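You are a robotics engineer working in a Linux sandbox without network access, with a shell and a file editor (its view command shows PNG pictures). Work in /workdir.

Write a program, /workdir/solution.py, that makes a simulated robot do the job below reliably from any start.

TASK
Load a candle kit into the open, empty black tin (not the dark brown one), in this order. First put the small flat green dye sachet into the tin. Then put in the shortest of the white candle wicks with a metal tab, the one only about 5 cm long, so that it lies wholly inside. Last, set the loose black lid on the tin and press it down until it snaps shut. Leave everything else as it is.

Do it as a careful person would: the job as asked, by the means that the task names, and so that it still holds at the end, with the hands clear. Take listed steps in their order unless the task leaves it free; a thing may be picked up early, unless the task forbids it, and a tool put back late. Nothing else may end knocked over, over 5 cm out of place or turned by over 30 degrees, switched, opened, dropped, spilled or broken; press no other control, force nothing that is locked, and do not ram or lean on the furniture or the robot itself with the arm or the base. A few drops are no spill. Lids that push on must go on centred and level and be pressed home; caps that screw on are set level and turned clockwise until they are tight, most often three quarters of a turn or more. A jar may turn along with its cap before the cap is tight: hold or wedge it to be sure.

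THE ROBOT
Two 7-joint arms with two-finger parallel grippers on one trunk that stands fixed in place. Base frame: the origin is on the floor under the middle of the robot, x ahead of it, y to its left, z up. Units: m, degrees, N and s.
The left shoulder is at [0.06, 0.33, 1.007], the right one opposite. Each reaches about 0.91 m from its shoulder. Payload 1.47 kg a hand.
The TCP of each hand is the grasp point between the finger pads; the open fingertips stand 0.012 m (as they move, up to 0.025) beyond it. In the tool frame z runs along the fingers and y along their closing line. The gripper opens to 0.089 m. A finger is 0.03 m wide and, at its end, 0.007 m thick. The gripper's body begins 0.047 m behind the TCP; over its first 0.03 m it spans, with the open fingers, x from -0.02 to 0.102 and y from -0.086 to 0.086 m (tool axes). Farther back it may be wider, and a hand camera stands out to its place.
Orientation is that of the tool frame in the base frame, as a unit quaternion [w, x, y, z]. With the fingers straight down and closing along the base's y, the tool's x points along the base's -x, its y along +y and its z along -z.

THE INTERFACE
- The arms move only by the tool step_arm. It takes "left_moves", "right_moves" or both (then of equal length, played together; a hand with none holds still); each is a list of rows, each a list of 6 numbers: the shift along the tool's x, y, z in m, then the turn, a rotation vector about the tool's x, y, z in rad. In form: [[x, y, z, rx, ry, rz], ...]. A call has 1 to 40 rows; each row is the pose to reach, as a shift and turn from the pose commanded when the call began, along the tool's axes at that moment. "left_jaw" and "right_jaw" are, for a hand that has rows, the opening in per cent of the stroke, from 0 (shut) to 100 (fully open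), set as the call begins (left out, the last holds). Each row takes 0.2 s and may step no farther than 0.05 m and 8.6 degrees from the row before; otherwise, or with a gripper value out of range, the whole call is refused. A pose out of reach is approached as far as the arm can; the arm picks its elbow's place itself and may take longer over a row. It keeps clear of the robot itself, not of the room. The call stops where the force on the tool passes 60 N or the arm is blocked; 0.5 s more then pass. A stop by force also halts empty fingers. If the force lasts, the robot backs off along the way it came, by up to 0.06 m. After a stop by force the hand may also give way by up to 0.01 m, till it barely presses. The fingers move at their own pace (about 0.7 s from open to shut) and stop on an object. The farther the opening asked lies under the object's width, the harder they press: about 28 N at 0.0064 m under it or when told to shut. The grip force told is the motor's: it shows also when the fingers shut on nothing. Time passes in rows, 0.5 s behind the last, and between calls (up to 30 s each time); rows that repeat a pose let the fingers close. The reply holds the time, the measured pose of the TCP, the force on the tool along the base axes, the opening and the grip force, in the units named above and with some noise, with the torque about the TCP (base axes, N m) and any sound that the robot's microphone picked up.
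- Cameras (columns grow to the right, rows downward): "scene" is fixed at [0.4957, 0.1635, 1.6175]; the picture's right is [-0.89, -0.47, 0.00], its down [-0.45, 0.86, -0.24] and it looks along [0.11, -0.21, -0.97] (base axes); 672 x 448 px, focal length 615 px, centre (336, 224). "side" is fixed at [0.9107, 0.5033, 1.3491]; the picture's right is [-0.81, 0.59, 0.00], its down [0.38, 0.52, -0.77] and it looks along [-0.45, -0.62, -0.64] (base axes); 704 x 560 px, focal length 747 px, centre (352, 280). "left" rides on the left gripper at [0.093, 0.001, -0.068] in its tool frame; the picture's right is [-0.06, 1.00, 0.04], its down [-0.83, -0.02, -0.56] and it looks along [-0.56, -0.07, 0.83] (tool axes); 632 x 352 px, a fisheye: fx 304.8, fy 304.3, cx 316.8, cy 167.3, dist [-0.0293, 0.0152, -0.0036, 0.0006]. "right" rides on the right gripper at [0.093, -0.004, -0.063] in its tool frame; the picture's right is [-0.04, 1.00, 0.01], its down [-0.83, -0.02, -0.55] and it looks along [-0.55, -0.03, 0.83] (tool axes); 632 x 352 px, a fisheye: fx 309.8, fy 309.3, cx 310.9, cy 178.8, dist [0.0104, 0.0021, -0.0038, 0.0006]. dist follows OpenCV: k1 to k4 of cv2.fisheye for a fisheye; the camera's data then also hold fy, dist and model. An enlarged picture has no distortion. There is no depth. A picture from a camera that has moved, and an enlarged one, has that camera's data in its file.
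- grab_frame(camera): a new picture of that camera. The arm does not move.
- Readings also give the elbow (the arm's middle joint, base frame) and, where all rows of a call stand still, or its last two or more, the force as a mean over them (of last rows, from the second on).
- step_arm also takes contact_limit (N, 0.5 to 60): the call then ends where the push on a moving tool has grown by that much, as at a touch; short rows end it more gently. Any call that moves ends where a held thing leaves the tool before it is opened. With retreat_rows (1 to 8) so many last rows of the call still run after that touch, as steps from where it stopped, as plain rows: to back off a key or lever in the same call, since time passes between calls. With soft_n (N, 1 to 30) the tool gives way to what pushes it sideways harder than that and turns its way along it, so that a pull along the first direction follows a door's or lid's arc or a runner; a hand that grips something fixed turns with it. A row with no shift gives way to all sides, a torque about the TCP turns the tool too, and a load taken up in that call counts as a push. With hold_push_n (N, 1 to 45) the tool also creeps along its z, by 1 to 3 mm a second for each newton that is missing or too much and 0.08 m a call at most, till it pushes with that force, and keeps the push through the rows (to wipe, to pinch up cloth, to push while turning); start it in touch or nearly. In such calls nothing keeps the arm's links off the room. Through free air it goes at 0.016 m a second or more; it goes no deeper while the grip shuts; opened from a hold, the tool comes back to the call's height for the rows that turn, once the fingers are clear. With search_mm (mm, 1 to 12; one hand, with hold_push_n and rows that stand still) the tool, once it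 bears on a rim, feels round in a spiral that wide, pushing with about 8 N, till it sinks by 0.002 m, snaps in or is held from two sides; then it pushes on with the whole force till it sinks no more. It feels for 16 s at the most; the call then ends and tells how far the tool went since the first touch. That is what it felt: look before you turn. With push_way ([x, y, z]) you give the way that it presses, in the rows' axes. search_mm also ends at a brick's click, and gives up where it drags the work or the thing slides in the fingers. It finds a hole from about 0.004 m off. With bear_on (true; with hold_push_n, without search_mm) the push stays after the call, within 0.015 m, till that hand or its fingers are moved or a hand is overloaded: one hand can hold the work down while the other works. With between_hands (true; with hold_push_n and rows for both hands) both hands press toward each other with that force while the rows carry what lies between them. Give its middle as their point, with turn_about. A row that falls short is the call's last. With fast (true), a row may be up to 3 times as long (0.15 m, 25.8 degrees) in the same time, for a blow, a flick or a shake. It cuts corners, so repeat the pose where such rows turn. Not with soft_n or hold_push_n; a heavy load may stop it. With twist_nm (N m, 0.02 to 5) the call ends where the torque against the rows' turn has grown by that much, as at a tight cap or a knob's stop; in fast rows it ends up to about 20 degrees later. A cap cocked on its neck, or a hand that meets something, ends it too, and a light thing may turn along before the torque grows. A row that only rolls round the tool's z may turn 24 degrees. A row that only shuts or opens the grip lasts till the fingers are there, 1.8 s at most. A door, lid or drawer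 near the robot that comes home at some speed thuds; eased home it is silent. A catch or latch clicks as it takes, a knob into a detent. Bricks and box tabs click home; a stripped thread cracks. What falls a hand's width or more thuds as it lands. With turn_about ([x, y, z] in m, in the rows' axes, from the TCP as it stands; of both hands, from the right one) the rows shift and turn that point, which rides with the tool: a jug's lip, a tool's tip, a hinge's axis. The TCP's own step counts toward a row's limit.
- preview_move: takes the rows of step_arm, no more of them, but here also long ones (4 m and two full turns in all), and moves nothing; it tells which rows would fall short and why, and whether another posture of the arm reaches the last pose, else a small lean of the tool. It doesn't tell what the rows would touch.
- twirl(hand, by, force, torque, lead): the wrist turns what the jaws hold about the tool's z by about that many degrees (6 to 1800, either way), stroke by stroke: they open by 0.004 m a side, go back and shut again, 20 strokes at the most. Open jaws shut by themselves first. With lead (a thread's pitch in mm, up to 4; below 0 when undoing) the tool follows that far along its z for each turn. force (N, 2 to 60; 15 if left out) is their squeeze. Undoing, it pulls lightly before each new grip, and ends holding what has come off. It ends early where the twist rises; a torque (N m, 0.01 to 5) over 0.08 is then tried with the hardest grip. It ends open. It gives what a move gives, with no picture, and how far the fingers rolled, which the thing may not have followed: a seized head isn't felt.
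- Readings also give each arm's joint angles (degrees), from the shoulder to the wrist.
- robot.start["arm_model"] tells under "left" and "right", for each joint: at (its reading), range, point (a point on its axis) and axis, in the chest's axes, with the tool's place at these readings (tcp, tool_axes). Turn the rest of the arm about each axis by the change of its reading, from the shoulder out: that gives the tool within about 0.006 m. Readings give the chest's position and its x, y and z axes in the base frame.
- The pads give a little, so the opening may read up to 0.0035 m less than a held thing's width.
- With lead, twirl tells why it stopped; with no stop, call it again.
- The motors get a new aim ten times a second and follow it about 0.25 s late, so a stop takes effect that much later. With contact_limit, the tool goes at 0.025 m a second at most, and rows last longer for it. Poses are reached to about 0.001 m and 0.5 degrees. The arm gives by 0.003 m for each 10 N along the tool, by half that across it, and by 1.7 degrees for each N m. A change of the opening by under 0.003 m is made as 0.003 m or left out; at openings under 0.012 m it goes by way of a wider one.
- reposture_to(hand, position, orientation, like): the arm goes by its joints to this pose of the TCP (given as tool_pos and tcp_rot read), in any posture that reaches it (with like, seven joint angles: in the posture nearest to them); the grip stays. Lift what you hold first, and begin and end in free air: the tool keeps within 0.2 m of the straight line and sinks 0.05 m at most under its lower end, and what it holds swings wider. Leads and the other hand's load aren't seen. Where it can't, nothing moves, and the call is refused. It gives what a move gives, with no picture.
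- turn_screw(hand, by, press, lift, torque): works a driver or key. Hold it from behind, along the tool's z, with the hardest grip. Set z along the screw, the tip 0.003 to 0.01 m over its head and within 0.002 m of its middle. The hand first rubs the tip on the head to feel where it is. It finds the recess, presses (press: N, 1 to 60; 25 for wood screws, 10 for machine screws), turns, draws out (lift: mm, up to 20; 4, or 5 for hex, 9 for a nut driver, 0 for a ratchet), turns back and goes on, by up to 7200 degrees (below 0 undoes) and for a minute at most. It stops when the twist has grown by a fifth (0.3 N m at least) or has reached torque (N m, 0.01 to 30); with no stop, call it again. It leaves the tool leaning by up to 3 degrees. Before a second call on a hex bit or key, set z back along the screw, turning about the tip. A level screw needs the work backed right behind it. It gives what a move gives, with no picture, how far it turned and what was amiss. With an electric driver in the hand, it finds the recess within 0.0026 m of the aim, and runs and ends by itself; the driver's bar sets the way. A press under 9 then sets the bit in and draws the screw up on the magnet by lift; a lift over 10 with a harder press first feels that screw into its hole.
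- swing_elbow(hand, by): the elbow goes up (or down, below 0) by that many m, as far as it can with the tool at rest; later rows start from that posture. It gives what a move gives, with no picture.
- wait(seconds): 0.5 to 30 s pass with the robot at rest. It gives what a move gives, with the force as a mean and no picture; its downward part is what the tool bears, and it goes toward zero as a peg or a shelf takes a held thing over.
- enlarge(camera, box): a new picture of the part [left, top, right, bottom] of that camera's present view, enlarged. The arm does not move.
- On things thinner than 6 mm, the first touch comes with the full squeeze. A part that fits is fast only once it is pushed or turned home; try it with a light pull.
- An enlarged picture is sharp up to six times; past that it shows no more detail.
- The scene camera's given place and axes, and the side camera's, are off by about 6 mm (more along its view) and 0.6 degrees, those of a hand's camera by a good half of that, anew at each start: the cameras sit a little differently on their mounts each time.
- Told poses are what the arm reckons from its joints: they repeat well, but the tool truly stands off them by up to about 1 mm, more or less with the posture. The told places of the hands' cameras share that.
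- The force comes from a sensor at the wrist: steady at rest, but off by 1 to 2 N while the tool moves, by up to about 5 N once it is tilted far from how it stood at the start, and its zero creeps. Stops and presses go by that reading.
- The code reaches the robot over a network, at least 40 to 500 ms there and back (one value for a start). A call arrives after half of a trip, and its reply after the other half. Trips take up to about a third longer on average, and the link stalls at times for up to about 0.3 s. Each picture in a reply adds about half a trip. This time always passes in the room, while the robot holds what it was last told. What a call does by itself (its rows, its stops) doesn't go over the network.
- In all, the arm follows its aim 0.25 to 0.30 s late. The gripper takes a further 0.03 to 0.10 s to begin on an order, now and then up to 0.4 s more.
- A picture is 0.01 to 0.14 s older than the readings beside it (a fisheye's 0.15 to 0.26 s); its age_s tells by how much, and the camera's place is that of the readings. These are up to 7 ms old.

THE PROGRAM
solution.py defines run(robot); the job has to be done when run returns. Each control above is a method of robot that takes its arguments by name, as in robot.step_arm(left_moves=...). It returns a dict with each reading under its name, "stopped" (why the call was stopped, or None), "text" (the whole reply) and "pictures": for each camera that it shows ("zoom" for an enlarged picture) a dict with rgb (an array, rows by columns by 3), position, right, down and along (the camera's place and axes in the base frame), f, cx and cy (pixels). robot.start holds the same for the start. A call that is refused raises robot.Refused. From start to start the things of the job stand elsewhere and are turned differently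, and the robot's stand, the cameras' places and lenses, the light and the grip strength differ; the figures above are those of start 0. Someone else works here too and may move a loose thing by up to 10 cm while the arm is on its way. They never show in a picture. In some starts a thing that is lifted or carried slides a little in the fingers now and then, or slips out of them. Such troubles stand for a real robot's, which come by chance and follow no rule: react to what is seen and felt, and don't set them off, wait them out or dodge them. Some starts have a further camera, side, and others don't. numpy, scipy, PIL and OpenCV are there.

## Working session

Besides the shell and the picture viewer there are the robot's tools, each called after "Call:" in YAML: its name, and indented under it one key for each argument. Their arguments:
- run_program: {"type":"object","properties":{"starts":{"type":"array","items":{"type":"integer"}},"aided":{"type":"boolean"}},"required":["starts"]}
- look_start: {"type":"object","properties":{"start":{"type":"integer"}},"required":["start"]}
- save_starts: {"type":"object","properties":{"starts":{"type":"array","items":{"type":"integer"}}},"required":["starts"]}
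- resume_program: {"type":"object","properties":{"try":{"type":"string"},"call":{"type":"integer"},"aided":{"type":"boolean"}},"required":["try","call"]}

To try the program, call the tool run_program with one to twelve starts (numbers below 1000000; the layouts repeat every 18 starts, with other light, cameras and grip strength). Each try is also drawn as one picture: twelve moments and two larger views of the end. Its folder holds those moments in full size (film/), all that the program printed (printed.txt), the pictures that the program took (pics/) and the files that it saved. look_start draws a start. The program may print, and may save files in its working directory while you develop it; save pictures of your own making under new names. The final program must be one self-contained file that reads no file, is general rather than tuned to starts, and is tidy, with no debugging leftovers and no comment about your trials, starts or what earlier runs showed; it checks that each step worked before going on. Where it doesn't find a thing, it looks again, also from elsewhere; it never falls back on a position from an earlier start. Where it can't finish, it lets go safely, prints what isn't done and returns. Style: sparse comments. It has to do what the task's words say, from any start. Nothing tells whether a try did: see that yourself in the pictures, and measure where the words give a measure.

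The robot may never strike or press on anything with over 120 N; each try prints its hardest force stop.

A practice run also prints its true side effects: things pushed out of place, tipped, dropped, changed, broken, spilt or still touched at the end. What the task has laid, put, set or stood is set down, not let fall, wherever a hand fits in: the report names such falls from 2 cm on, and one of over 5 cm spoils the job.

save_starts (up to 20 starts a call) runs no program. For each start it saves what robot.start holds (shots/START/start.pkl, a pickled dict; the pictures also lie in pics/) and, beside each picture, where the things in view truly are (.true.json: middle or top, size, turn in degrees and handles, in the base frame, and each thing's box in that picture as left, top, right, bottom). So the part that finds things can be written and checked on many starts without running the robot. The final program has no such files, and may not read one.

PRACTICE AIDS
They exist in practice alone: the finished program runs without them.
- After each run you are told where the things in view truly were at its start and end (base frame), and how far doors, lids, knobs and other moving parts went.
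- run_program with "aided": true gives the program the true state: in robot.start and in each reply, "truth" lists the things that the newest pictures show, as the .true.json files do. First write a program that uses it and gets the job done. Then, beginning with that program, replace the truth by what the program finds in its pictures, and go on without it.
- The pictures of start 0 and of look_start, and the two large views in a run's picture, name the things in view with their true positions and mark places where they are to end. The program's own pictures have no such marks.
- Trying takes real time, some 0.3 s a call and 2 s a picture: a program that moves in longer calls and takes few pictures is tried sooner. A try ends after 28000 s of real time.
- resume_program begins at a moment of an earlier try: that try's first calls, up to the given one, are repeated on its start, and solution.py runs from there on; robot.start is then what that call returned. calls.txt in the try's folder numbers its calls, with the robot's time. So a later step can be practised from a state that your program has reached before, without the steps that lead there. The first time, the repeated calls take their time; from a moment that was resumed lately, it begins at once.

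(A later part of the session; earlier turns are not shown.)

```bash
cd /workdir; grep -v '^ *[0-9]* *\. ' runs/016_start55/trace.txt | cut -c1-200 | head -60; echo; sed -n '/locate  lid/,$p' runs/016_start56/trace.txt | cut -c1-190
```

```text
  3 survey  [[ 0.8005 -0.0615  0.6889]
 [ 0.625   0.024   0.6889]
 [ 0.6915 -0.0692  0.6889]
 21  set_table  0.7059773048002307
 21 locate  tin
 21  inspect  <tin [0.6205 0.0045 0.706 ] d59.0 s1.67 y0>
 23   =fit  <tin [0.6195 0.0005 0.706 ] d59.0 s1.00 y0> -> <tin [ 0.6187 -0.0002  0.706 ] d62.7 s0.96 y0>
 23   is_as_tall   <tin [ 0.6187 -0.0002  0.706 ] d62.7 s0.96 y0>
 23    =fit  <lid [0.6185 0.     0.706 ] d65.0 s1.00 y0> -> <lid [ 0.6186 -0.0007  0.706 ] d69.9 s0.97 y0>
 25    =fit  <tin [ 0.6187 -0.0002  0.706 ] d62.7 s0.96 y0> 0.0002 0 0.0002 -> <tin [ 0.6178 -0.0009  0.706 ] d63.2 s0.97 y0>
 25    =fit  <lid [ 0.6186 -0.0007  0.706 ] d69.9 s0.97 y0> 0.0002 0 0.0002 -> <lid [0.6246 0.0031 0.706 ] d70.2 s0.79 y0>
 25   =is_as_tall  -> True
 25  =inspect  -> <tin [ 0.6187 -0.0002  0.706 ] d62.7 s0.96 y0>
 25 =locate  -> <tin [ 0.6187 -0.0002  0.706 ] d62.7 s0.96 y0>
 25 locate  sachet
 25  inspect  <sachet [ 0.6863 -0.0837  0.706 ] d33.1 s0.03 y52>
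 27  =inspect  -> <sachet [ 0.6856 -0.0859  0.706 ] d32.4 s0.04 y53>
 27 =locate  -> <sachet [ 0.6856 -0.0859  0.706 ] d32.4 s0.04 y53>
 27 pick  <sachet [ 0.6856 -0.0859  0.706 ] d32.4 s0.04 y53> 0
 29  pinch  <G <[ 0.6861 -0.0862  0.7347] y-37 t25> o41 c0.2> 0
 29   feel_table  <G <[ 0.6861 -0.0862  0.7347] y-37 t25> o41 c0.2>
 30    set_table  0.7053010538768852
 30   =feel_table  -> True
 32  =pinch  -> True
 33 =pick  -> True
 33 place_sachet 
 33  carry_over_tin  <[0.6192 0.0001 0.7773] y31 t25>
 36   =fit  <tin [ 0.6187 -0.0002  0.7053] d62.7 s0.96 y0> 0.005 0.001 0.0003 -> <tin [0.6195 0.0005 0.7056] d62.8 s0.64 y0>
 36  =carry_over_tin  -> True
 39 =place_sachet  -> True
 39 put_back 
 39 is_inside  sachet True
 39  locate  tin
 39   inspect  <tin [ 0.6187 -0.0002  0.7053] d62.7 s0.96 y0>
 42    =fit  <tin [ 0.618  -0.0005  0.7053] d59.0 s0.99 y0> -> <tin [ 0.6187 -0.0002  0.7053] d63.0 s1.00 y0>
 42   =inspect  -> <tin [ 0.6187 -0.0002  0.7053] d63.0 s1.00 y0>
 42  =locate  -> <tin [ 0.6187 -0.0002  0.7053] d63.0 s1.00 y0>
 42 =is_inside  -> True
 42 locate  wick
 44  survey  [[ 0.6475  0.1118  0.7053]
 [ 0.6187 -0.0002  0.7053]
 [ 0.6856 -0.0859  0.7053]
 62  inspect  <wick [0.6475 0.1118 0.7053] d43.4 s3.47 y128>
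 64  =inspect  -> <wick [0.6458 0.1125 0.7053] d44.2 s10.85 y129>
 64 =locate  -> <wick [0.6458 0.1125 0.7053] d44.2 s10.85 y129>
 64 locate  tin
 64  inspect  <tin [ 0.6187 -0.0002  0.7053] d63.0 s1.00 y0>
 66   =fit  <tin [0.618  0.0025 0.7053] d59.0 s0.99 y0> -> <tin [0.6178 0.0017 0.7053] d62.8 s0.96 y0>
 66  =inspect  -> <tin [0.6178 0.0017 0.7053] d62.8 s0.96 y0>
 66 =locate  -> <tin [0.6178 0.0017 0.7053] d62.8 s0.96 y0>
 66 locate  wick
 66  inspect  <wick [0.6458 0.1125 0.7053] d44.2 s10.85 y129>
 68  =inspect  -> <wick [0.6457 0.1123 0.7053] d44.4 s10.28 y129>
 68 =locate  -> <wick [0.6457 0.1123 0.7053] d44.4 s10.28 y129>
 68 pick  <wick [0.6457 0.1123 0.7053] d44.4 s10.28 y129> 0
 70  pinch  <G <[0.6457 0.1123 0.7297] y-51 t0> o24 c0.0> 0
 70   feel_table  <G <[0.6457 0.1123 0.7297] y-51 t0> o24 c0.0>
 71    set_table  0.7062454325299335
 71   =feel_table  -> True
 73  =pinch  -> True

 67 locate  lid
 67  inspect  <lid [ 0.8165 -0.162   0.7661] d68.0 s1.96 y0>
 68   . r <[ 0.7661 -0.1782  0.8981] y13 t28> e[-0.7 -0.4 -0.6] F[ 0.4 -0.1  0.5] w88.7/0.1  
 69   =fit  <lid [ 0.818  -0.167   0.7661] d65.0 s1.00 y0> -> <lid [ 0.8183 -0.1658  0.7661] d69.7 s1.00 y0>
 69   is_as_tall   <lid [ 0.8183 -0.1658  0.7661] d69.7 s1.00 y0>
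 69    =fit  <tin [ 0.819  -0.166   0.7661] d59.0 s1.00 y0> -> <tin [ 0.8179 -0.1654  0.7661] d62.4 s1.00 y0>
 70    . r <[ 0.6993 -0.1966  0.8981] y12 t28> e[-0.4 -0.4 -0.3] F[0.7 0.1 0.9] w88.7/0.1  
 71    =fit  <lid [ 0.8183 -0.1658  0.7661] d69.7 s1.00 y0> 0.0002 0 0.0002 -> <lid [ 0.8182 -0.1661  0.7661] d69.8 s0.99 y0>
 71    =fit  <tin [ 0.8179 -0.1654  0.7661] d62.4 s1.00 y0> 0.0002 0 0.0002 -> <tin [ 0.8108 -0.1677  0.7661] d62.3 s0.99 y0>
 71   =is_as_tall  -> False
 72  . r <[ 0.621  -0.2129  0.9654] y12 t28> e[-0.2 -0.3 -0.8] F[0.6 0.3 0.8] w88.7/0.1  
 74  inspect  <lid [ 0.8125 -0.1655  0.7661] d68.0 s1.00 y0>
 75   . r <[ 0.762  -0.1816  0.8981] y12 t28> e[0.1 0.2 0.1] F[0.4 0.  0.6] w88.7/0.0  
 76   =fit  <lid [ 0.818  -0.1665  0.7661] d65.0 s1.00 y0> -> <lid [ 0.8181 -0.1658  0.7661] d69.6 s1.00 y0>
 76   is_as_tall   <lid [ 0.8181 -0.1658  0.7661] d69.6 s1.00 y0>
 76    =fit  <tin [ 0.8175 -0.167   0.7661] d59.0 s1.00 y0> -> <tin [ 0.8175 -0.1658  0.7661] d62.4 s1.00 y0>
 77    . r <[ 0.6991 -0.1966  0.8981] y12 t28> e[0.3 0.3 0.2] F[ 0.5 -0.1  0.6] w88.7/0.0  
 78    =fit  <lid [ 0.8181 -0.1658  0.7661] d69.6 s1.00 y0> 0.0002 0 0.0002 -> <lid [ 0.8182 -0.1662  0.7661] d69.7 s0.98 y0>
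 78    =fit  <tin [ 0.8175 -0.1658  0.7661] d62.4 s1.00 y0> 0.0002 0 0.0002 -> <tin [ 0.8111 -0.1677  0.7661] d62.2 s0.95 y0>
 78   =is_as_tall  -> True
 78  =inspect  -> <lid [ 0.8181 -0.1658  0.7661] d69.6 s1.00 y0>
 78 =locate  -> <lid [ 0.8181 -0.1658  0.7661] d69.6 s1.00 y0>
 78 pick  <lid [ 0.8181 -0.1658  0.7661] d69.6 s1.00 y0> 0
 79  . r <[ 0.7689 -0.1554  0.878 ] y-12 t28> e[ 0.4 -0.1  0.2] F[0.3 0.1 0.2] w83.6/0.1  
 80  . r <[ 0.8148 -0.1651  0.7987] y-12 t28> e[-0.4 -0.4  0.2] F[0.2 0.2 0.6] w83.6/0.1  
 80  clasp  <G <[ 0.8148 -0.1651  0.7897] y-12 t28> o84 c0.0> 0
 80   feel_table  <G <[ 0.8148 -0.1651  0.7897] y-12 t28> o84 c0.0>
 81    . r <[ 0.8148 -0.1651  0.7757] y-12 t28> e[-0.1  0.4  9.4] F[0.6 0.  1.1] w84.0/0.4  STOP d): the force on the tool changed by as mu
 81    set_table  0.7654030097982654
 81   =feel_table  -> True
 82   . r <[ 0.8148 -0.1651  0.7905] y-12 t28> e[ 0.8 -0.3 -0.1] F[0.7 0.2 0.1] w83.6/0.0  
 83   =fit  <lid [ 0.8181 -0.1658  0.7654] d69.6 s1.00 y0> 0.002 0 0.001 -> <lid [ 0.8186 -0.166   0.7654] d70.0 s0.96 y0>
 84   . r <[ 0.8148 -0.1651  0.7905] y-12 t28> e[ 0.7 -0.3 -0. ] F[0.8 0.  0.1] w68.7/22.2  
 84  =clasp  -> True
 85  . r <[ 0.8148 -0.1651  0.797 ] y-12 t28> e[ 0.7 -0.2 -0.2] F[0.4 0.1 0.3] w68.7/22.1  
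 85 =pick  -> True
 85 place_lid 
 85  line_up_lid 
 86   . r <[ 0.8148 -0.1651  0.8357] y-12 t28> e[ 0.  -0.9 -0.1] F[0.7 0.2 0. ] w68.7/21.3  
 87   . r <[ 0.6252 -0.2047  0.8357] y63 t28> e[ 0.6 -0.8 -0. ] F[ 0.1 -0.5  1.3] w68.7/21.8  
 88   =fit  <tin [ 0.6622 -0.1312  0.7654] d67.3 s1.00 y0> 0.005 0 0.001 -> <tin [ 0.6625 -0.1313  0.7654] d67.8 s1.00 y0>
 89   =fit  <lid [ 0.6272 -0.2027  0.8107] d70.0 s0.96 y0> 0.003 0.0005 0 0.02 -> <lid [ 0.6274 -0.2028  0.8107] d70.0 s0.80 y0>
 89  =line_up_lid  -> <[ 0.661  -0.1339  0.8281] y63 t28>
 90  . r <[ 0.661  -0.1339  0.8361] y63 t28> e[ 0.5 -0.3 -0.7] F[ 0.1 -0.5  1.2] w68.7/21.1  
 91  . r <[ 0.6605 -0.1335  0.8311] y63 t28> e[ 0.8 -0.7  0.1] F[ 0.1 -0.6  1.3] w68.7/21.7  
 92  . r <[ 0.6602 -0.1332  0.8121] y63 t28> e[ 1.1 -0.3  7.2] F[ 0.1 -0.2  2. ] w68.7/21.6  STOP d): the force on the tool changed by as mu
 93  . r <[ 0.6613 -0.1335  0.8193] y63 t28> e[0. 0. 0.] F[ 0.2 -0.5  1.1] w84.0/0.2  
 94  . r <[ 0.6613 -0.1335  0.8393] y63 t28> e[ 0.6  0.1 -0.4] F[ 0.3 -0.6  0.8] w84.0/0.0  
 94 put_back 
 94 lid_on_tin 
 95  . r <[ 0.6613 -0.1335  0.8973] y63 t28> e[-0.4 -0.1  0.3] F[ 0.4 -0.5  1.2] w88.7/0.0  
 96  . r <[ 0.614  -0.1525  0.8973] y18 t28> e[ 0.  -0.2 -0.2] F[0.8 0.1 0.9] w88.7/0.1  
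 97  =fit  <lid [ 0.661  -0.1305  0.7971] d65.0 s0.98 y0> -> <lid [ 0.6618 -0.1304  0.7971] d68.8 s1.00 y0>
 97 =lid_on_tin  -> True
 97 press  [ 0.6618 -0.1304  0.8091]
 98  . r <[ 0.6618 -0.1304  0.8932] y18 t0> e[ 0.1 -0.1 -0.5] F[-0.3 -0.3  0.1] w0.0/22.7  
 99  . r <[ 0.6618 -0.1304  0.8452] y18 t0> e[ 0.3  0.1 -0.7] F[-0.1 -0.1  0.3] w0.0/22.7  
100  . r <[ 0.6618 -0.1304  0.8212] y18 t0> e[0.6 0.6 9.6] F[-0.5 -0.4  0.9] w0.0/22.5  STOP d): the force on the tool changed by as mu
101  . r <[ 0.6623 -0.1299  0.8288] y18 t-0> e[ 0.1 -0.4  1.9] F[-0.6 -0.5  3.6] w0.0/22.0  
102  . r <[ 0.6622 -0.1294  0.8268] y18 t-0> e[ 0.3 -0.5  3.8] F[-0.5 -0.7  5.9] w0.0/21.8  
103  . r <[ 0.6621 -0.1294  0.8248] y18 t-0> e[ 0.7 -0.2  5.7] F[-1.  -0.4  8.4] w0.0/21.6  
104  . r <[ 0.6615 -0.1297  0.8228] y18 t-0> e[1.6 0.1 7.6] F[-2.1 -1.  11.6] w0.0/22.0  
105  . r <[ 0.6605 -0.1301  0.8208] y18 t-0> e[2.5 0.5 9.5] F[-0.7 -0.4 12.9] w0.0/22.6  
106  . r <[ 0.6598 -0.1303  0.8188] y18 t-0> e[ 2.8  0.6 11.5] F[ 0.3 -0.2 13.6] w0.0/21.9  
107  . r <[ 0.6596 -0.1304  0.8168] y18 t-0> e[ 3.   0.8 13.4] F[-0.5 -0.4 16.1] w0.0/22.3  
108  . r <[ 0.6594 -0.1307  0.8148] y18 t-0> e[ 3.6  1.3 15.3] F[-1.3 -0.8 19. ] w0.0/21.7  
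109  . r <[ 0.6586 -0.1312  0.8128] y18 t-0> e[ 4.4  1.7 17.2] F[ 0.7  0.4 20.7] w0.0/22.3  
110  . r <[ 0.6581 -0.1315  0.8108] y18 t-0> e[ 5.1  2.  18.7] F[-0.2 -0.2 23. ] w0.0/21.6  
111  . r <[ 0.6572 -0.1318  0.8088] y18 t-0> e[ 6.   2.6 20.2] F[-0.4 -0.7 25.6] w0.0/22.0  
112  . r <[ 0.6564 -0.1325  0.8068] y18 t-0> e[ 6.5  2.9 22.1] F[ 0.6  0.  27. ] w0.0/21.9 snap 
113  . r <[ 0.6624 -0.1298  0.8338] y18 t-0> e[-0.6 -0.6 -1. ] F[ 0.3 -0.3  0.1] w0.0/22.4  
114  . r <[ 0.6624 -0.1298  0.8398] y18 t-0> e[-0.7 -0.7 -0.7] F[-0.2  0.   0.1] w0.0/22.3  
115  . r <[ 0.6625 -0.1298  0.8795] y18 t-0> e[-0.7 -0.6  0.2] F[-0.1 -0.5  0.2] w0.0/22.9  
115 put_back 
116 . r <[ 0.5866 -0.155   0.9654] y18 t-0> e[-1.3 -1.  -0.7] F[-0.2 -0.7  0.4] w0.0/23.0  
```

```bash
cd /workdir; wc -l dev/main.py; sed -n 1,420p dev/main.py
```

```text
1027 dev/main.py
"""Loads a candle kit: the dye sachet and the short wick go into the black tin, then its lid is pressed shut."""
import itertools
from dataclasses import dataclass, replace

import cv2
import numpy as np
from scipy import ndimage, sparse
from scipy.optimize import least_squares
from scipy.spatial.transform import Rotation

UP = np.array([0.0, 0.0, 1.0])
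LEVEL = 1 - UP
STROKE = 0.0889
REACH = 0.88
WORKSPACE = np.array([[0.2, -1.1], [1.0, 1.1]])
ELBOW_UP = [-12, -30, 0, 135, 0, 74, 0]
ATTEMPTS = 8
HARDEST_PUSH = 50

# Outlines, as (radius, height) circles, and full heights, in units of the thing's radius.
OUTLINE = {"tin": [(1, 0.8), (0.958, 1.08)], "lid": [(1, 0.03), (0.965, 0.27), (0.943, 0.335)]}
HEIGHT = {"tin": 1.11, "lid": 0.35, "wick": 0.5, "sachet": 0.15}


class Stuck(Exception):
    pass


# ---------------------------------------------------------------- geometry

def unit(v):
    return v / np.linalg.norm(v, axis=-1, keepdims=True)


def apart(a, b):
    return np.linalg.norm((a - b)[..., :2], axis=-1)


def heading(v):
    return np.degrees(np.arctan2(v[1], v[0]))


def toward(yaw):
    yaw = np.radians(yaw)
    return np.stack([np.cos(yaw), np.sin(yaw), 0 * yaw], -1)


def ring(middle, radius, count=36):
    return middle + radius * toward(np.linspace(0, 360, count, endpoint=False))


def grid(low, high, cell, z):
    x, y = np.meshgrid(np.arange(low[0], high[0], cell), np.arange(low[1], high[1], cell))
    return np.dstack([x, y, np.full_like(x, z)])


def fingertip(opening, x=0.0):
    """A point of the tool frame, level with the fingers' ends."""
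    beyond = np.interp(opening, [0, 0.013, 0.027, 0.045, 0.062, 0.076, 0.089],
                       [0.0241, 0.0248, 0.0248, 0.0235, 0.0204, 0.0169, 0.0121])
    return np.array([x, 0, beyond])


def outside_hand(points, opening):
    """How far points of the tool frame lie outside the hand's envelope."""
    x, y, back = points[:, 0], np.abs(points[:, 1]), fingertip(opening)[2] - points[:, 2]
    side = opening / 2 + np.interp(back, [0.005, 0.007, 0.042, 0.066], [0.007, 0.012, 0.019, 0.048])
    front = np.interp(-points[:, 2], [0.02, 0.046, 0.047], [0.016, 0.025, 0.11])
    rear = np.interp(back, [0.045, 0.07, 0.09, 0.105], [0.016, 0.025, 0.03, 0.06])
    return np.max([y - side, x - front, -x - rear, -back], 0)


@dataclass
class Pose:
    """A TCP pose: the camera's side faces `yaw`, and the fingers lean that way from straight down by `tilt`."""
    pos: np.ndarray
    yaw: float
    tilt: float

    @classmethod
    def putting(cls, tool_point, place, yaw, tilt):
        return cls(place - cls(place, yaw, tilt).rot @ tool_point, yaw, tilt)

    @property
    def rot(self):
        return Rotation.from_euler("ZXY", [self.yaw, 180, self.tilt], degrees=True).as_matrix()

    def __add__(self, shift):
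        return replace(self, pos=self.pos + shift)

    def at(self, tool_points):
        return self.pos + tool_points @ self.rot.T

    def back(self, distance):
        return self + -distance * self.rot[:, 2]

    def steps_to(self, other, count):
        steps = np.linspace([*self.pos, self.yaw, self.tilt], [*other.pos, other.yaw, other.tilt], count + 1)
        return [Pose(step[:3], *step[3:]) for step in steps[1:]]


@dataclass
class Thing:
    """`pos` is the middle of the underside, `size` the length or diameter."""
    kind: str
    pos: np.ndarray
    size: float
    score: float
    yaw: float = 0.0
    width: float = 0.0

    @property
    def radius(self):
        return self.size / 2

    @property
    def top(self):
        return self.pos + HEIGHT[self.kind] * self.radius * UP


@dataclass
class Grasp:
    """At `pose` the fingers end level with the thing's underside, which lies at the tool's `point`."""
    thing: Thing
    pose: Pose
    point: np.ndarray
    opening: float
    closing: float
    cost: float


# ---------------------------------------------------------------- pictures

def blur(image, sigma):
    return cv2.GaussianBlur(image, (0, 0), sigma)


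def undistort(picture):
    """A hand camera's fisheye picture as a pinhole one, with the open fingers marked as hidden."""
    lens = np.array([[picture["f"], 0, picture["cx"]], [0, picture["fy"], picture["cy"]], [0, 0, 1]])
    flat = np.array([[330.0, 0, 399.5], [0, 330, 239.5], [0, 0, 1]])
    maps = cv2.fisheye.initUndistortRectifyMap(lens, np.array(picture["dist"], float), np.eye(3), flat,
                                               (800, 480), cv2.CV_32FC1)
    rgb = cv2.remap(picture["rgb"], *maps, cv2.INTER_CUBIC, borderMode=cv2.BORDER_REPLICATE)
    rows, columns = np.indices(rgb.shape[:2])
    across, below = np.abs(columns - 399.5) / 330, (rows - 239.5) / 330
    fingers = (below > 0.1) & (across > 0.24) & (across < 0.42 + 0.9 * below)
    hidden = fingers | (maps[1] < 0) | (maps[1] > len(picture["rgb"]) - 1)
    return dict(picture, rgb=rgb, f=330.0, cx=400, cy=240, hidden=hidden)


class View:
    """A pinhole picture with its camera; `mount` corrects the camera's told pose."""

    def __init__(self, picture, mount=np.zeros(6)):
        self.rgb, self.f, self.hidden = picture["rgb"], picture["f"], picture.get("hidden", False)
        self.centre = np.array([picture["cx"], picture["cy"]]) - 0.5
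        told = Rotation.from_matrix([picture[key] for key in ("right", "down", "along")])
        self.axes = (Rotation.from_rotvec(mount[3:]) * told).as_matrix()
        self.pos = picture["position"] + mount[:3] @ self.axes

    def project(self, points):
        v = (points - self.pos) @ self.axes.T
        return v[..., :2] / np.maximum(v[..., 2:], 1e-3) * self.f + self.centre

    def rays(self, pixels):
        return unit(np.c_[(pixels - self.centre) / self.f, np.ones(len(pixels))] @ self.axes)

    def sample(self, points, image=None):
        """The picture's values at a 2-D array of points, NaN where it doesn't show them."""
        image = (self.rgb if image is None else image).astype(np.float32)
        image[self.hidden] = np.nan
        return cv2.remap(image, self.project(points).astype(np.float32), None, cv2.INTER_LINEAR,
                         borderValue=(np.nan,) * 4)


class Plan:
    """A view redrawn to scale on a level plane: columns run along x, rows along y."""

    def __init__(self, view, z, cell=None):
        self.cell = cell or np.clip((view.pos[2] - z) / view.f, 0.0003, 0.0008)
        coarse = grid(*WORKSPACE, 0.01, z)
        shown = coarse[np.isfinite(view.sample(coarse)[..., 0]), :2]
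        shown = shown if len(shown) else WORKSPACE[:1]
        self.low = shown.min(0) - 0.01
        rgb = view.sample(grid(self.low, shown.max(0) + 0.01, self.cell, z))
        self.seen = ndimage.binary_erosion(np.isfinite(rgb[..., 0]))
        self.rgb = np.nan_to_num(rgb)

    def filter(self, image, operation, radius):
        disc = cv2.getStructuringElement(cv2.MORPH_ELLIPSE, (2 * round(radius / self.cell) + 1,) * 2)
        return cv2.morphologyEx(image, operation, disc)

    def patches(self, mask, shortest, longest):
        """For each wholly seen patch of about that extent: its cells, the cells round it, and its points."""
        count, labels, stats, _ = cv2.connectedComponentsWithStats(mask.astype(np.uint8))
        sides, margin = stats[:, 2:4] * self.cell, round(0.01 / self.cell)
        for label in np.flatnonzero((np.hypot(*sides.T) > shortest) & (sides.max(1) < longest) & (np.arange(count) > 0)):
            left, top, width, height, _ = stats[label]
            corner = np.maximum([top - margin, left - margin], 0)
            patch = labels[corner[0]:top + height + margin, corner[1]:left + width + margin] == label
            gap = ndimage.distance_transform_edt(~ndimage.binary_fill_holes(patch)) * self.cell
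            inside, around = np.argwhere(gap == 0) + corner, np.argwhere((gap > 0.003) & (gap < 0.007)) + corner
            if len(around) and self.seen[tuple((np.argwhere(gap < 0.004) + corner).T)].all():
                yield tuple(inside.T), tuple(around.T), self.low + self.cell * inside[:, ::-1]


# ---------------------------------------------------------------- surveying

def tracks(pictures):
    """Features seen in three or more pictures: picture index, pixel and track number of each sighting."""
    sift = cv2.SIFT_create(1200, contrastThreshold=0.012, enable_precise_upscale=True)
    found = [sift.detectAndCompute(cv2.cvtColor(p["rgb"], cv2.COLOR_RGB2GRAY), None) for p in pictures]
    pixel = np.array([key.pt for keys, _ in found for key in keys])
    owner = np.array([i for i, (keys, _) in enumerate(found) for _ in keys])
    first, views, links = np.searchsorted(owner, range(len(found))), [View(p) for p in pictures], []
    for i, j in itertools.combinations(np.flatnonzero(np.bincount(owner) > 1), 2):
        pairs = cv2.BFMatcher().knnMatch(found[i][1], found[j][1], k=2)
        a, b = np.array([(m.queryIdx + first[i], m.trainIdx + first[j]) for m, n in pairs
                         if m.distance < 0.75 * n.distance], int).reshape(-1, 2).T
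        normal = unit(np.cross(views[i].rays(pixel[a]), views[j].rays(pixel[b])))
        meet = np.abs(normal @ (views[i].pos - views[j].pos)) < 0.015
        links.append(np.c_[a, b][meet & (np.linalg.norm(pixel[a] - pixel[b], axis=1) > 3)])
    links = np.concatenate(links)
    graph = sparse.coo_matrix((np.ones(len(links)), links.T), (len(pixel),) * 2)
    track = sparse.csgraph.connected_components(graph, directed=False)[1]
    keep = np.bincount(np.unique(np.c_[track, owner], axis=0)[:, 0])[track] >= 3
    return owner[keep], pixel[keep], np.unique(track[keep], return_inverse=True)[1]


def calibrate(pictures):
    """The mounting error of a hand camera, and the points that its pictures agree on."""
    owner, pixel, track = tracks(pictures)
    spread = np.r_[[0.003] * 3, [0.006] * 3]

    def triangulate(mount):
        origin, ray = np.zeros((2, len(pixel), 3))
        for i, picture in enumerate(pictures):
            view = View(picture, mount)
            origin[owner == i], ray[owner == i] = view.pos, view.rays(pixel[owner == i])
        across = np.eye(3) - ray[:, :, None] * ray[:, None, :]
        a, b = np.tile(1e-9 * np.eye(3), (track.max() + 1, 1, 1)), np.zeros((track.max() + 1, 3, 1))
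        np.add.at(a, track, across)
        np.add.at(b, track, across @ origin[..., None])
        points = np.linalg.solve(a, b)[..., 0]
        return points, (across @ unit(points[track] - origin)[..., None])[..., 0]

    mount = np.zeros(6)
    for limit in (0.03, 0.006, 0.003):
        points, miss = triangulate(mount)
        good = ndimage.maximum(np.linalg.norm(miss, axis=1), track, np.arange(len(points))) < limit
        mount = spread * least_squares(lambda x: np.r_[triangulate(x * spread)[1][good[track]].ravel() / 0.002, x],
                                       mount / spread, loss="soft_l1").x
    return mount, triangulate(mount)[0][good]


def table_height(points, middle):
    """The lowest level on which many of the points lie, or None if there are too few."""
    z = np.sort(points[(apart(points, middle) < 0.35) & (np.abs(points[:, 2] - middle[2]) < 0.2), 2])
    crowd = np.searchsorted(z, z + 0.004) - np.arange(len(z))
    if crowd.max(initial=0) < 8:
        return None
    first = np.argmax(crowd >= 0.4 * crowd.max())
    return np.median(z[first:first + crowd[first]])


def relief(views, middle):
    """Points on the edges and markings of whatever stands on the table, by a sweep over heights."""
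    details = []
    for view in views:
        image = np.log(view.rgb.astype(np.float32) + 25)
        detail = blur(image, 0.8) - blur(image, 2.5)
        details.append(detail / np.sqrt(blur((detail ** 2).sum(2), 4) + 0.012 ** 2)[..., None])
    heights = middle[2] + np.arange(-0.006, 0.13, 0.002)
    points, agreement = grid(middle - 0.28, middle + 0.28, 0.0013, 0), []
    for height in heights:
        samples = np.array([view.sample(points + height * UP, detail) for view, detail in zip(views, details)])
        count = np.isfinite(samples[..., 0]).sum(0)
        samples[~np.isfinite(samples)] = 0
        own, total = np.einsum("vijc,vijc->ij", samples, samples), samples.sum(0)
        shared = blur(np.einsum("ijc,ijc->ij", total, total) - own, 2.5)
        agreement.append((shared / (count - 1).clip(2) / (blur(own, 2.5) + 0.15 * count.clip(4)))[::2, ::2])
    agreement = np.array(agreement)
    peak = (agreement > 0.5) & (agreement >= ndimage.maximum_filter1d(agreement, 15, axis=0))
    backed = ndimage.uniform_filter(peak.astype(np.float32), 5) > 10 / 5 ** 3
    level, row, column = np.nonzero(peak & backed & (heights > middle[2] + 0.007)[:, None, None])
    return points[2 * row, 2 * column] + heights[level, None] * UP


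def bare_table(view, places):
    """The picture's pixels that have the colour which prevails round the given places."""
    samples = view.sample(np.array([ring(place, 0.05) for place in places])).reshape(-1, 3)
    samples = samples[np.isfinite(samples[:, 0])]
    if not len(samples):
        return np.full(view.rgb.shape[:2], np.nan)
    table, rgb = np.median(samples, 0) + 5, blur(view.rgb, 1) + 5.0
    hue = table / table.sum()
    off = np.linalg.norm(rgb / rgb.sum(2, keepdims=True) - hue, axis=2)
    return (off < 0.55 * np.linalg.norm(hue - 1 / 3)) & (rgb.sum(2) > 0.55 * table.sum())


# ---------------------------------------------------------------- finding things

def distinct(things):
    kept = []
    for thing in sorted(things, key=lambda thing: -thing.score):
        if all(apart(thing.pos, other.pos) > 0.02 for other in kept):
            kept.append(thing)
    return kept


def find_discs(view, z, kind):
    """Black discs of the size of the tin and its lid, taken for `kind` and to stand at height z."""
    plan = Plan(view, z + 0.03 * HEIGHT[kind], 0.0015)
    value = plan.rgb.max(2)
    around = cv2.dilate(cv2.medianBlur(value.astype(np.uint8), 15), np.ones((55, 55))) + 1.0
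    black = np.clip((0.36 - value / around) / 0.12, 0, 1) * plan.seen
    other = (1 - black) * plan.seen * (value > 30)
    distance = np.hypot(*np.mgrid[-32:33, -32:33]) * plan.cell

    def share(image, inner, outer):
        band = ((distance >= inner) & (distance < outer)).astype(np.float32)
        return cv2.filter2D(image.astype(np.float32), -1, band / band.sum(), borderType=cv2.BORDER_CONSTANT)

    radii = np.arange(0.025, 0.043, 0.0015)
    scores = np.array([share(black, r - 0.012, r - 0.001) ** 2 * share(other, r + 0.002, r + 0.007) for r in radii])
    neutral = share(np.abs(plan.rgb[..., 0] - plan.rgb[..., 2]) < 14, 0.018, 0.027) > 0.5
    score = scores.max(0)
    peaks = np.argwhere((score > 0.38) & (score >= ndimage.maximum_filter(score, 9)) & neutral)
    return distinct(Thing(kind, np.r_[plan.low + plan.cell * np.array([column, row]), z],
                          2 * radii[scores[:, row, column].argmax()], score[row, column]) for row, column in peaks)


def fit_round(view, thing, shift=0.005, rise=0.0, growth=0.003, lean=0.0, band=0.008):
    """Fits the tin or lid to its outline, within about these bounds; the score is the share of it that is seen."""
    step = 0.5 * np.linalg.norm(thing.top - view.pos) / view.f
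    radii = thing.radius + np.arange(-band - 0.008, band + 0.012, step)
    points = np.stack([ring(thing.top, radius, 120) for radius in radii], 1)
    rays = unit(points - view.pos)
    brightening = np.nan_to_num(ndimage.gaussian_filter1d(view.sample(points, view.rgb.max(2)), 2, axis=1, order=1))
    spread = np.array([shift, shift, rise, growth, lean, lean])

    def beyond(rays, x):
        change = x * spread
        radius, axis = thing.radius + change[3], unit(np.r_[change[4:], 1])
        reach, gaps = rays / (rays @ axis)[..., None], []
        for size, height in OUTLINE[thing.kind]:
            middle = thing.pos + change[:3] + axis * height * radius - view.pos
            gaps.append(np.linalg.norm(reach * (middle @ axis) - middle, axis=-1) - size * radius)
        return np.min(gaps, 0)

    x = np.zeros(6)
    for width in (band, band / 2, max(0.0015, 4 * step)):
        near = brightening * (np.abs(beyond(rays, x)) < width)
        edge = rays[np.arange(len(rays)), near.argmax(1)][near.max(1) > 3]
        x = least_squares(lambda x: np.r_[beyond(edge, x) / max(width / 8, step), x], x, loss="cauchy").x
    score = (np.abs(beyond(edge, x)) < max(0.0005, 2 * step)).sum() / len(rays)
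    return replace(thing, pos=thing.pos + (x * spread)[:3], size=thing.size + 2 * x[3] * growth, score=score)


def find_sachets(view, z):
    """Filled rectangles of some 3 cm that are greener than what lies round them."""
    plan = Plan(view, z + 0.002)
    rgb, found = blur(plan.rgb, 0.0005 / plan.cell) + 5, []
    for share, lowest in ((rgb[..., 1] / rgb.sum(2), 0.34), (rgb[..., 1] / rgb[..., :2].sum(2), 0.42)):
        share = plan.filter(plan.filter(share, cv2.MORPH_CLOSE, 0.001), cv2.MORPH_OPEN, 0.002)
        for level in lowest + np.arange(0, 0.13, 0.01):
            for inside, around, points in plan.patches(share > level, 0.03, 0.06):
                middle, sides, yaw = cv2.minAreaRect(points.astype(np.float32))
                fill = len(points) * plan.cell ** 2 / np.prod(np.add(sides, plan.cell))
                red, green, blue = np.median(rgb[inside], 0)
                contrast = min(np.median(share[inside]) - level, level - np.percentile(share[around], 70))
                if (min(sides) > 0.02 and 0.026 < max(sides) < 0.046 and fill > 0.75 and contrast > 0.008
                        and 0.82 < green / red < 1.2 and blue < 0.78 * green and green > 40):
                    found.append(Thing("sachet", np.r_[middle, z], max(sides), contrast * fill ** 4,
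                                       yaw + 90 * (sides[1] > sides[0]), min(sides)))
    return distinct(found)


def find_wicks(view, z):
    """Thin pale lines of some 5 cm with both ends free."""
    plan = Plan(view, z + 0.003)
    rgb, found = np.log(blur(plan.rgb, max(0.0004 / plan.cell, 1.1)) + 30), []
    ridge = plan.filter(rgb[..., 1:].min(2) - 0.6 * rgb[..., 0], cv2.MORPH_TOPHAT, 0.0035)
    for level in 0.035 * 1.4 ** np.arange(8):
        for inside, around, points in plan.patches(ridge > level, 0.033, 0.064):
            axes = np.linalg.svd(points - points.mean(0), full_matrices=False)[2]
            along, across = axes @ (points - points.mean(0)).T
            curve = np.polyfit(along, across, 2)
            length, width, bow = np.ptp(along), 4 * np.median(np.abs(across - np.polyval(curve, along))), abs(curve[0])
            clutter = np.percentile(np.abs(rgb[around] - np.median(rgb[around], 0)).max(1), 80)
            contrast = min(np.median(ridge[inside]) - level, level - np.percentile(ridge[around], 97))
            score = contrast / (clutter + 0.05) ** 2 * np.exp(-((length - 0.048) / 0.02) ** 2) * min(1, 0.2 + bow / 6)
            if 0.033 < length < 0.064 and width < 0.005 and bow < 13 and score > 0.25:
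                middle = points.mean(0) + axes[0] * (along.min() + along.max()) / 2
                found.append(Thing("wick", np.r_[middle, z], length, score, heading(axes[0])))
    return distinct(found)


def find(kind, view, z):
    if kind in OUTLINE:
        return find_discs(view, z, kind)
    return find_sachets(view, z) if kind == "sachet" else find_wicks(view, z)


def contents(view, tin):
    """What shows inside a round outline: the green area, and the points of the longest pale line."""
    cell = 0.0004
    points = grid(tin.pos - 1.2 * tin.radius, tin.pos + 1.2 * tin.radius, cell, tin.pos[2] + 0.007)
    _, green, blue = blur(np.nan_to_num(view.sample(points)), 1.2).transpose(2, 0, 1)
    within = apart(points, tin.pos) < 0.93 * tin.radius
    dye = within & (green - blue > np.percentile((green - blue)[within], 20) + 8)
    ridge = cv2.morphologyEx(np.log(blue + 10), cv2.MORPH_TOPHAT, cv2.getStructuringElement(cv2.MORPH_ELLIPSE, (15, 15)))
    labels, count = ndimage.label(ndimage.binary_opening(within & (ridge > 0.22) & (blue > 0.55 * green), np.ones((3, 3))))
    lines = [points[labels == label + 1] for label in range(count)]
    return dye.sum() * cell ** 2, max(lines, key=extent, default=tin.pos[None])


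def extent(points):
    return 2 * cv2.minEnclosingCircle(points[:, :2].astype(np.float32))[1]
```

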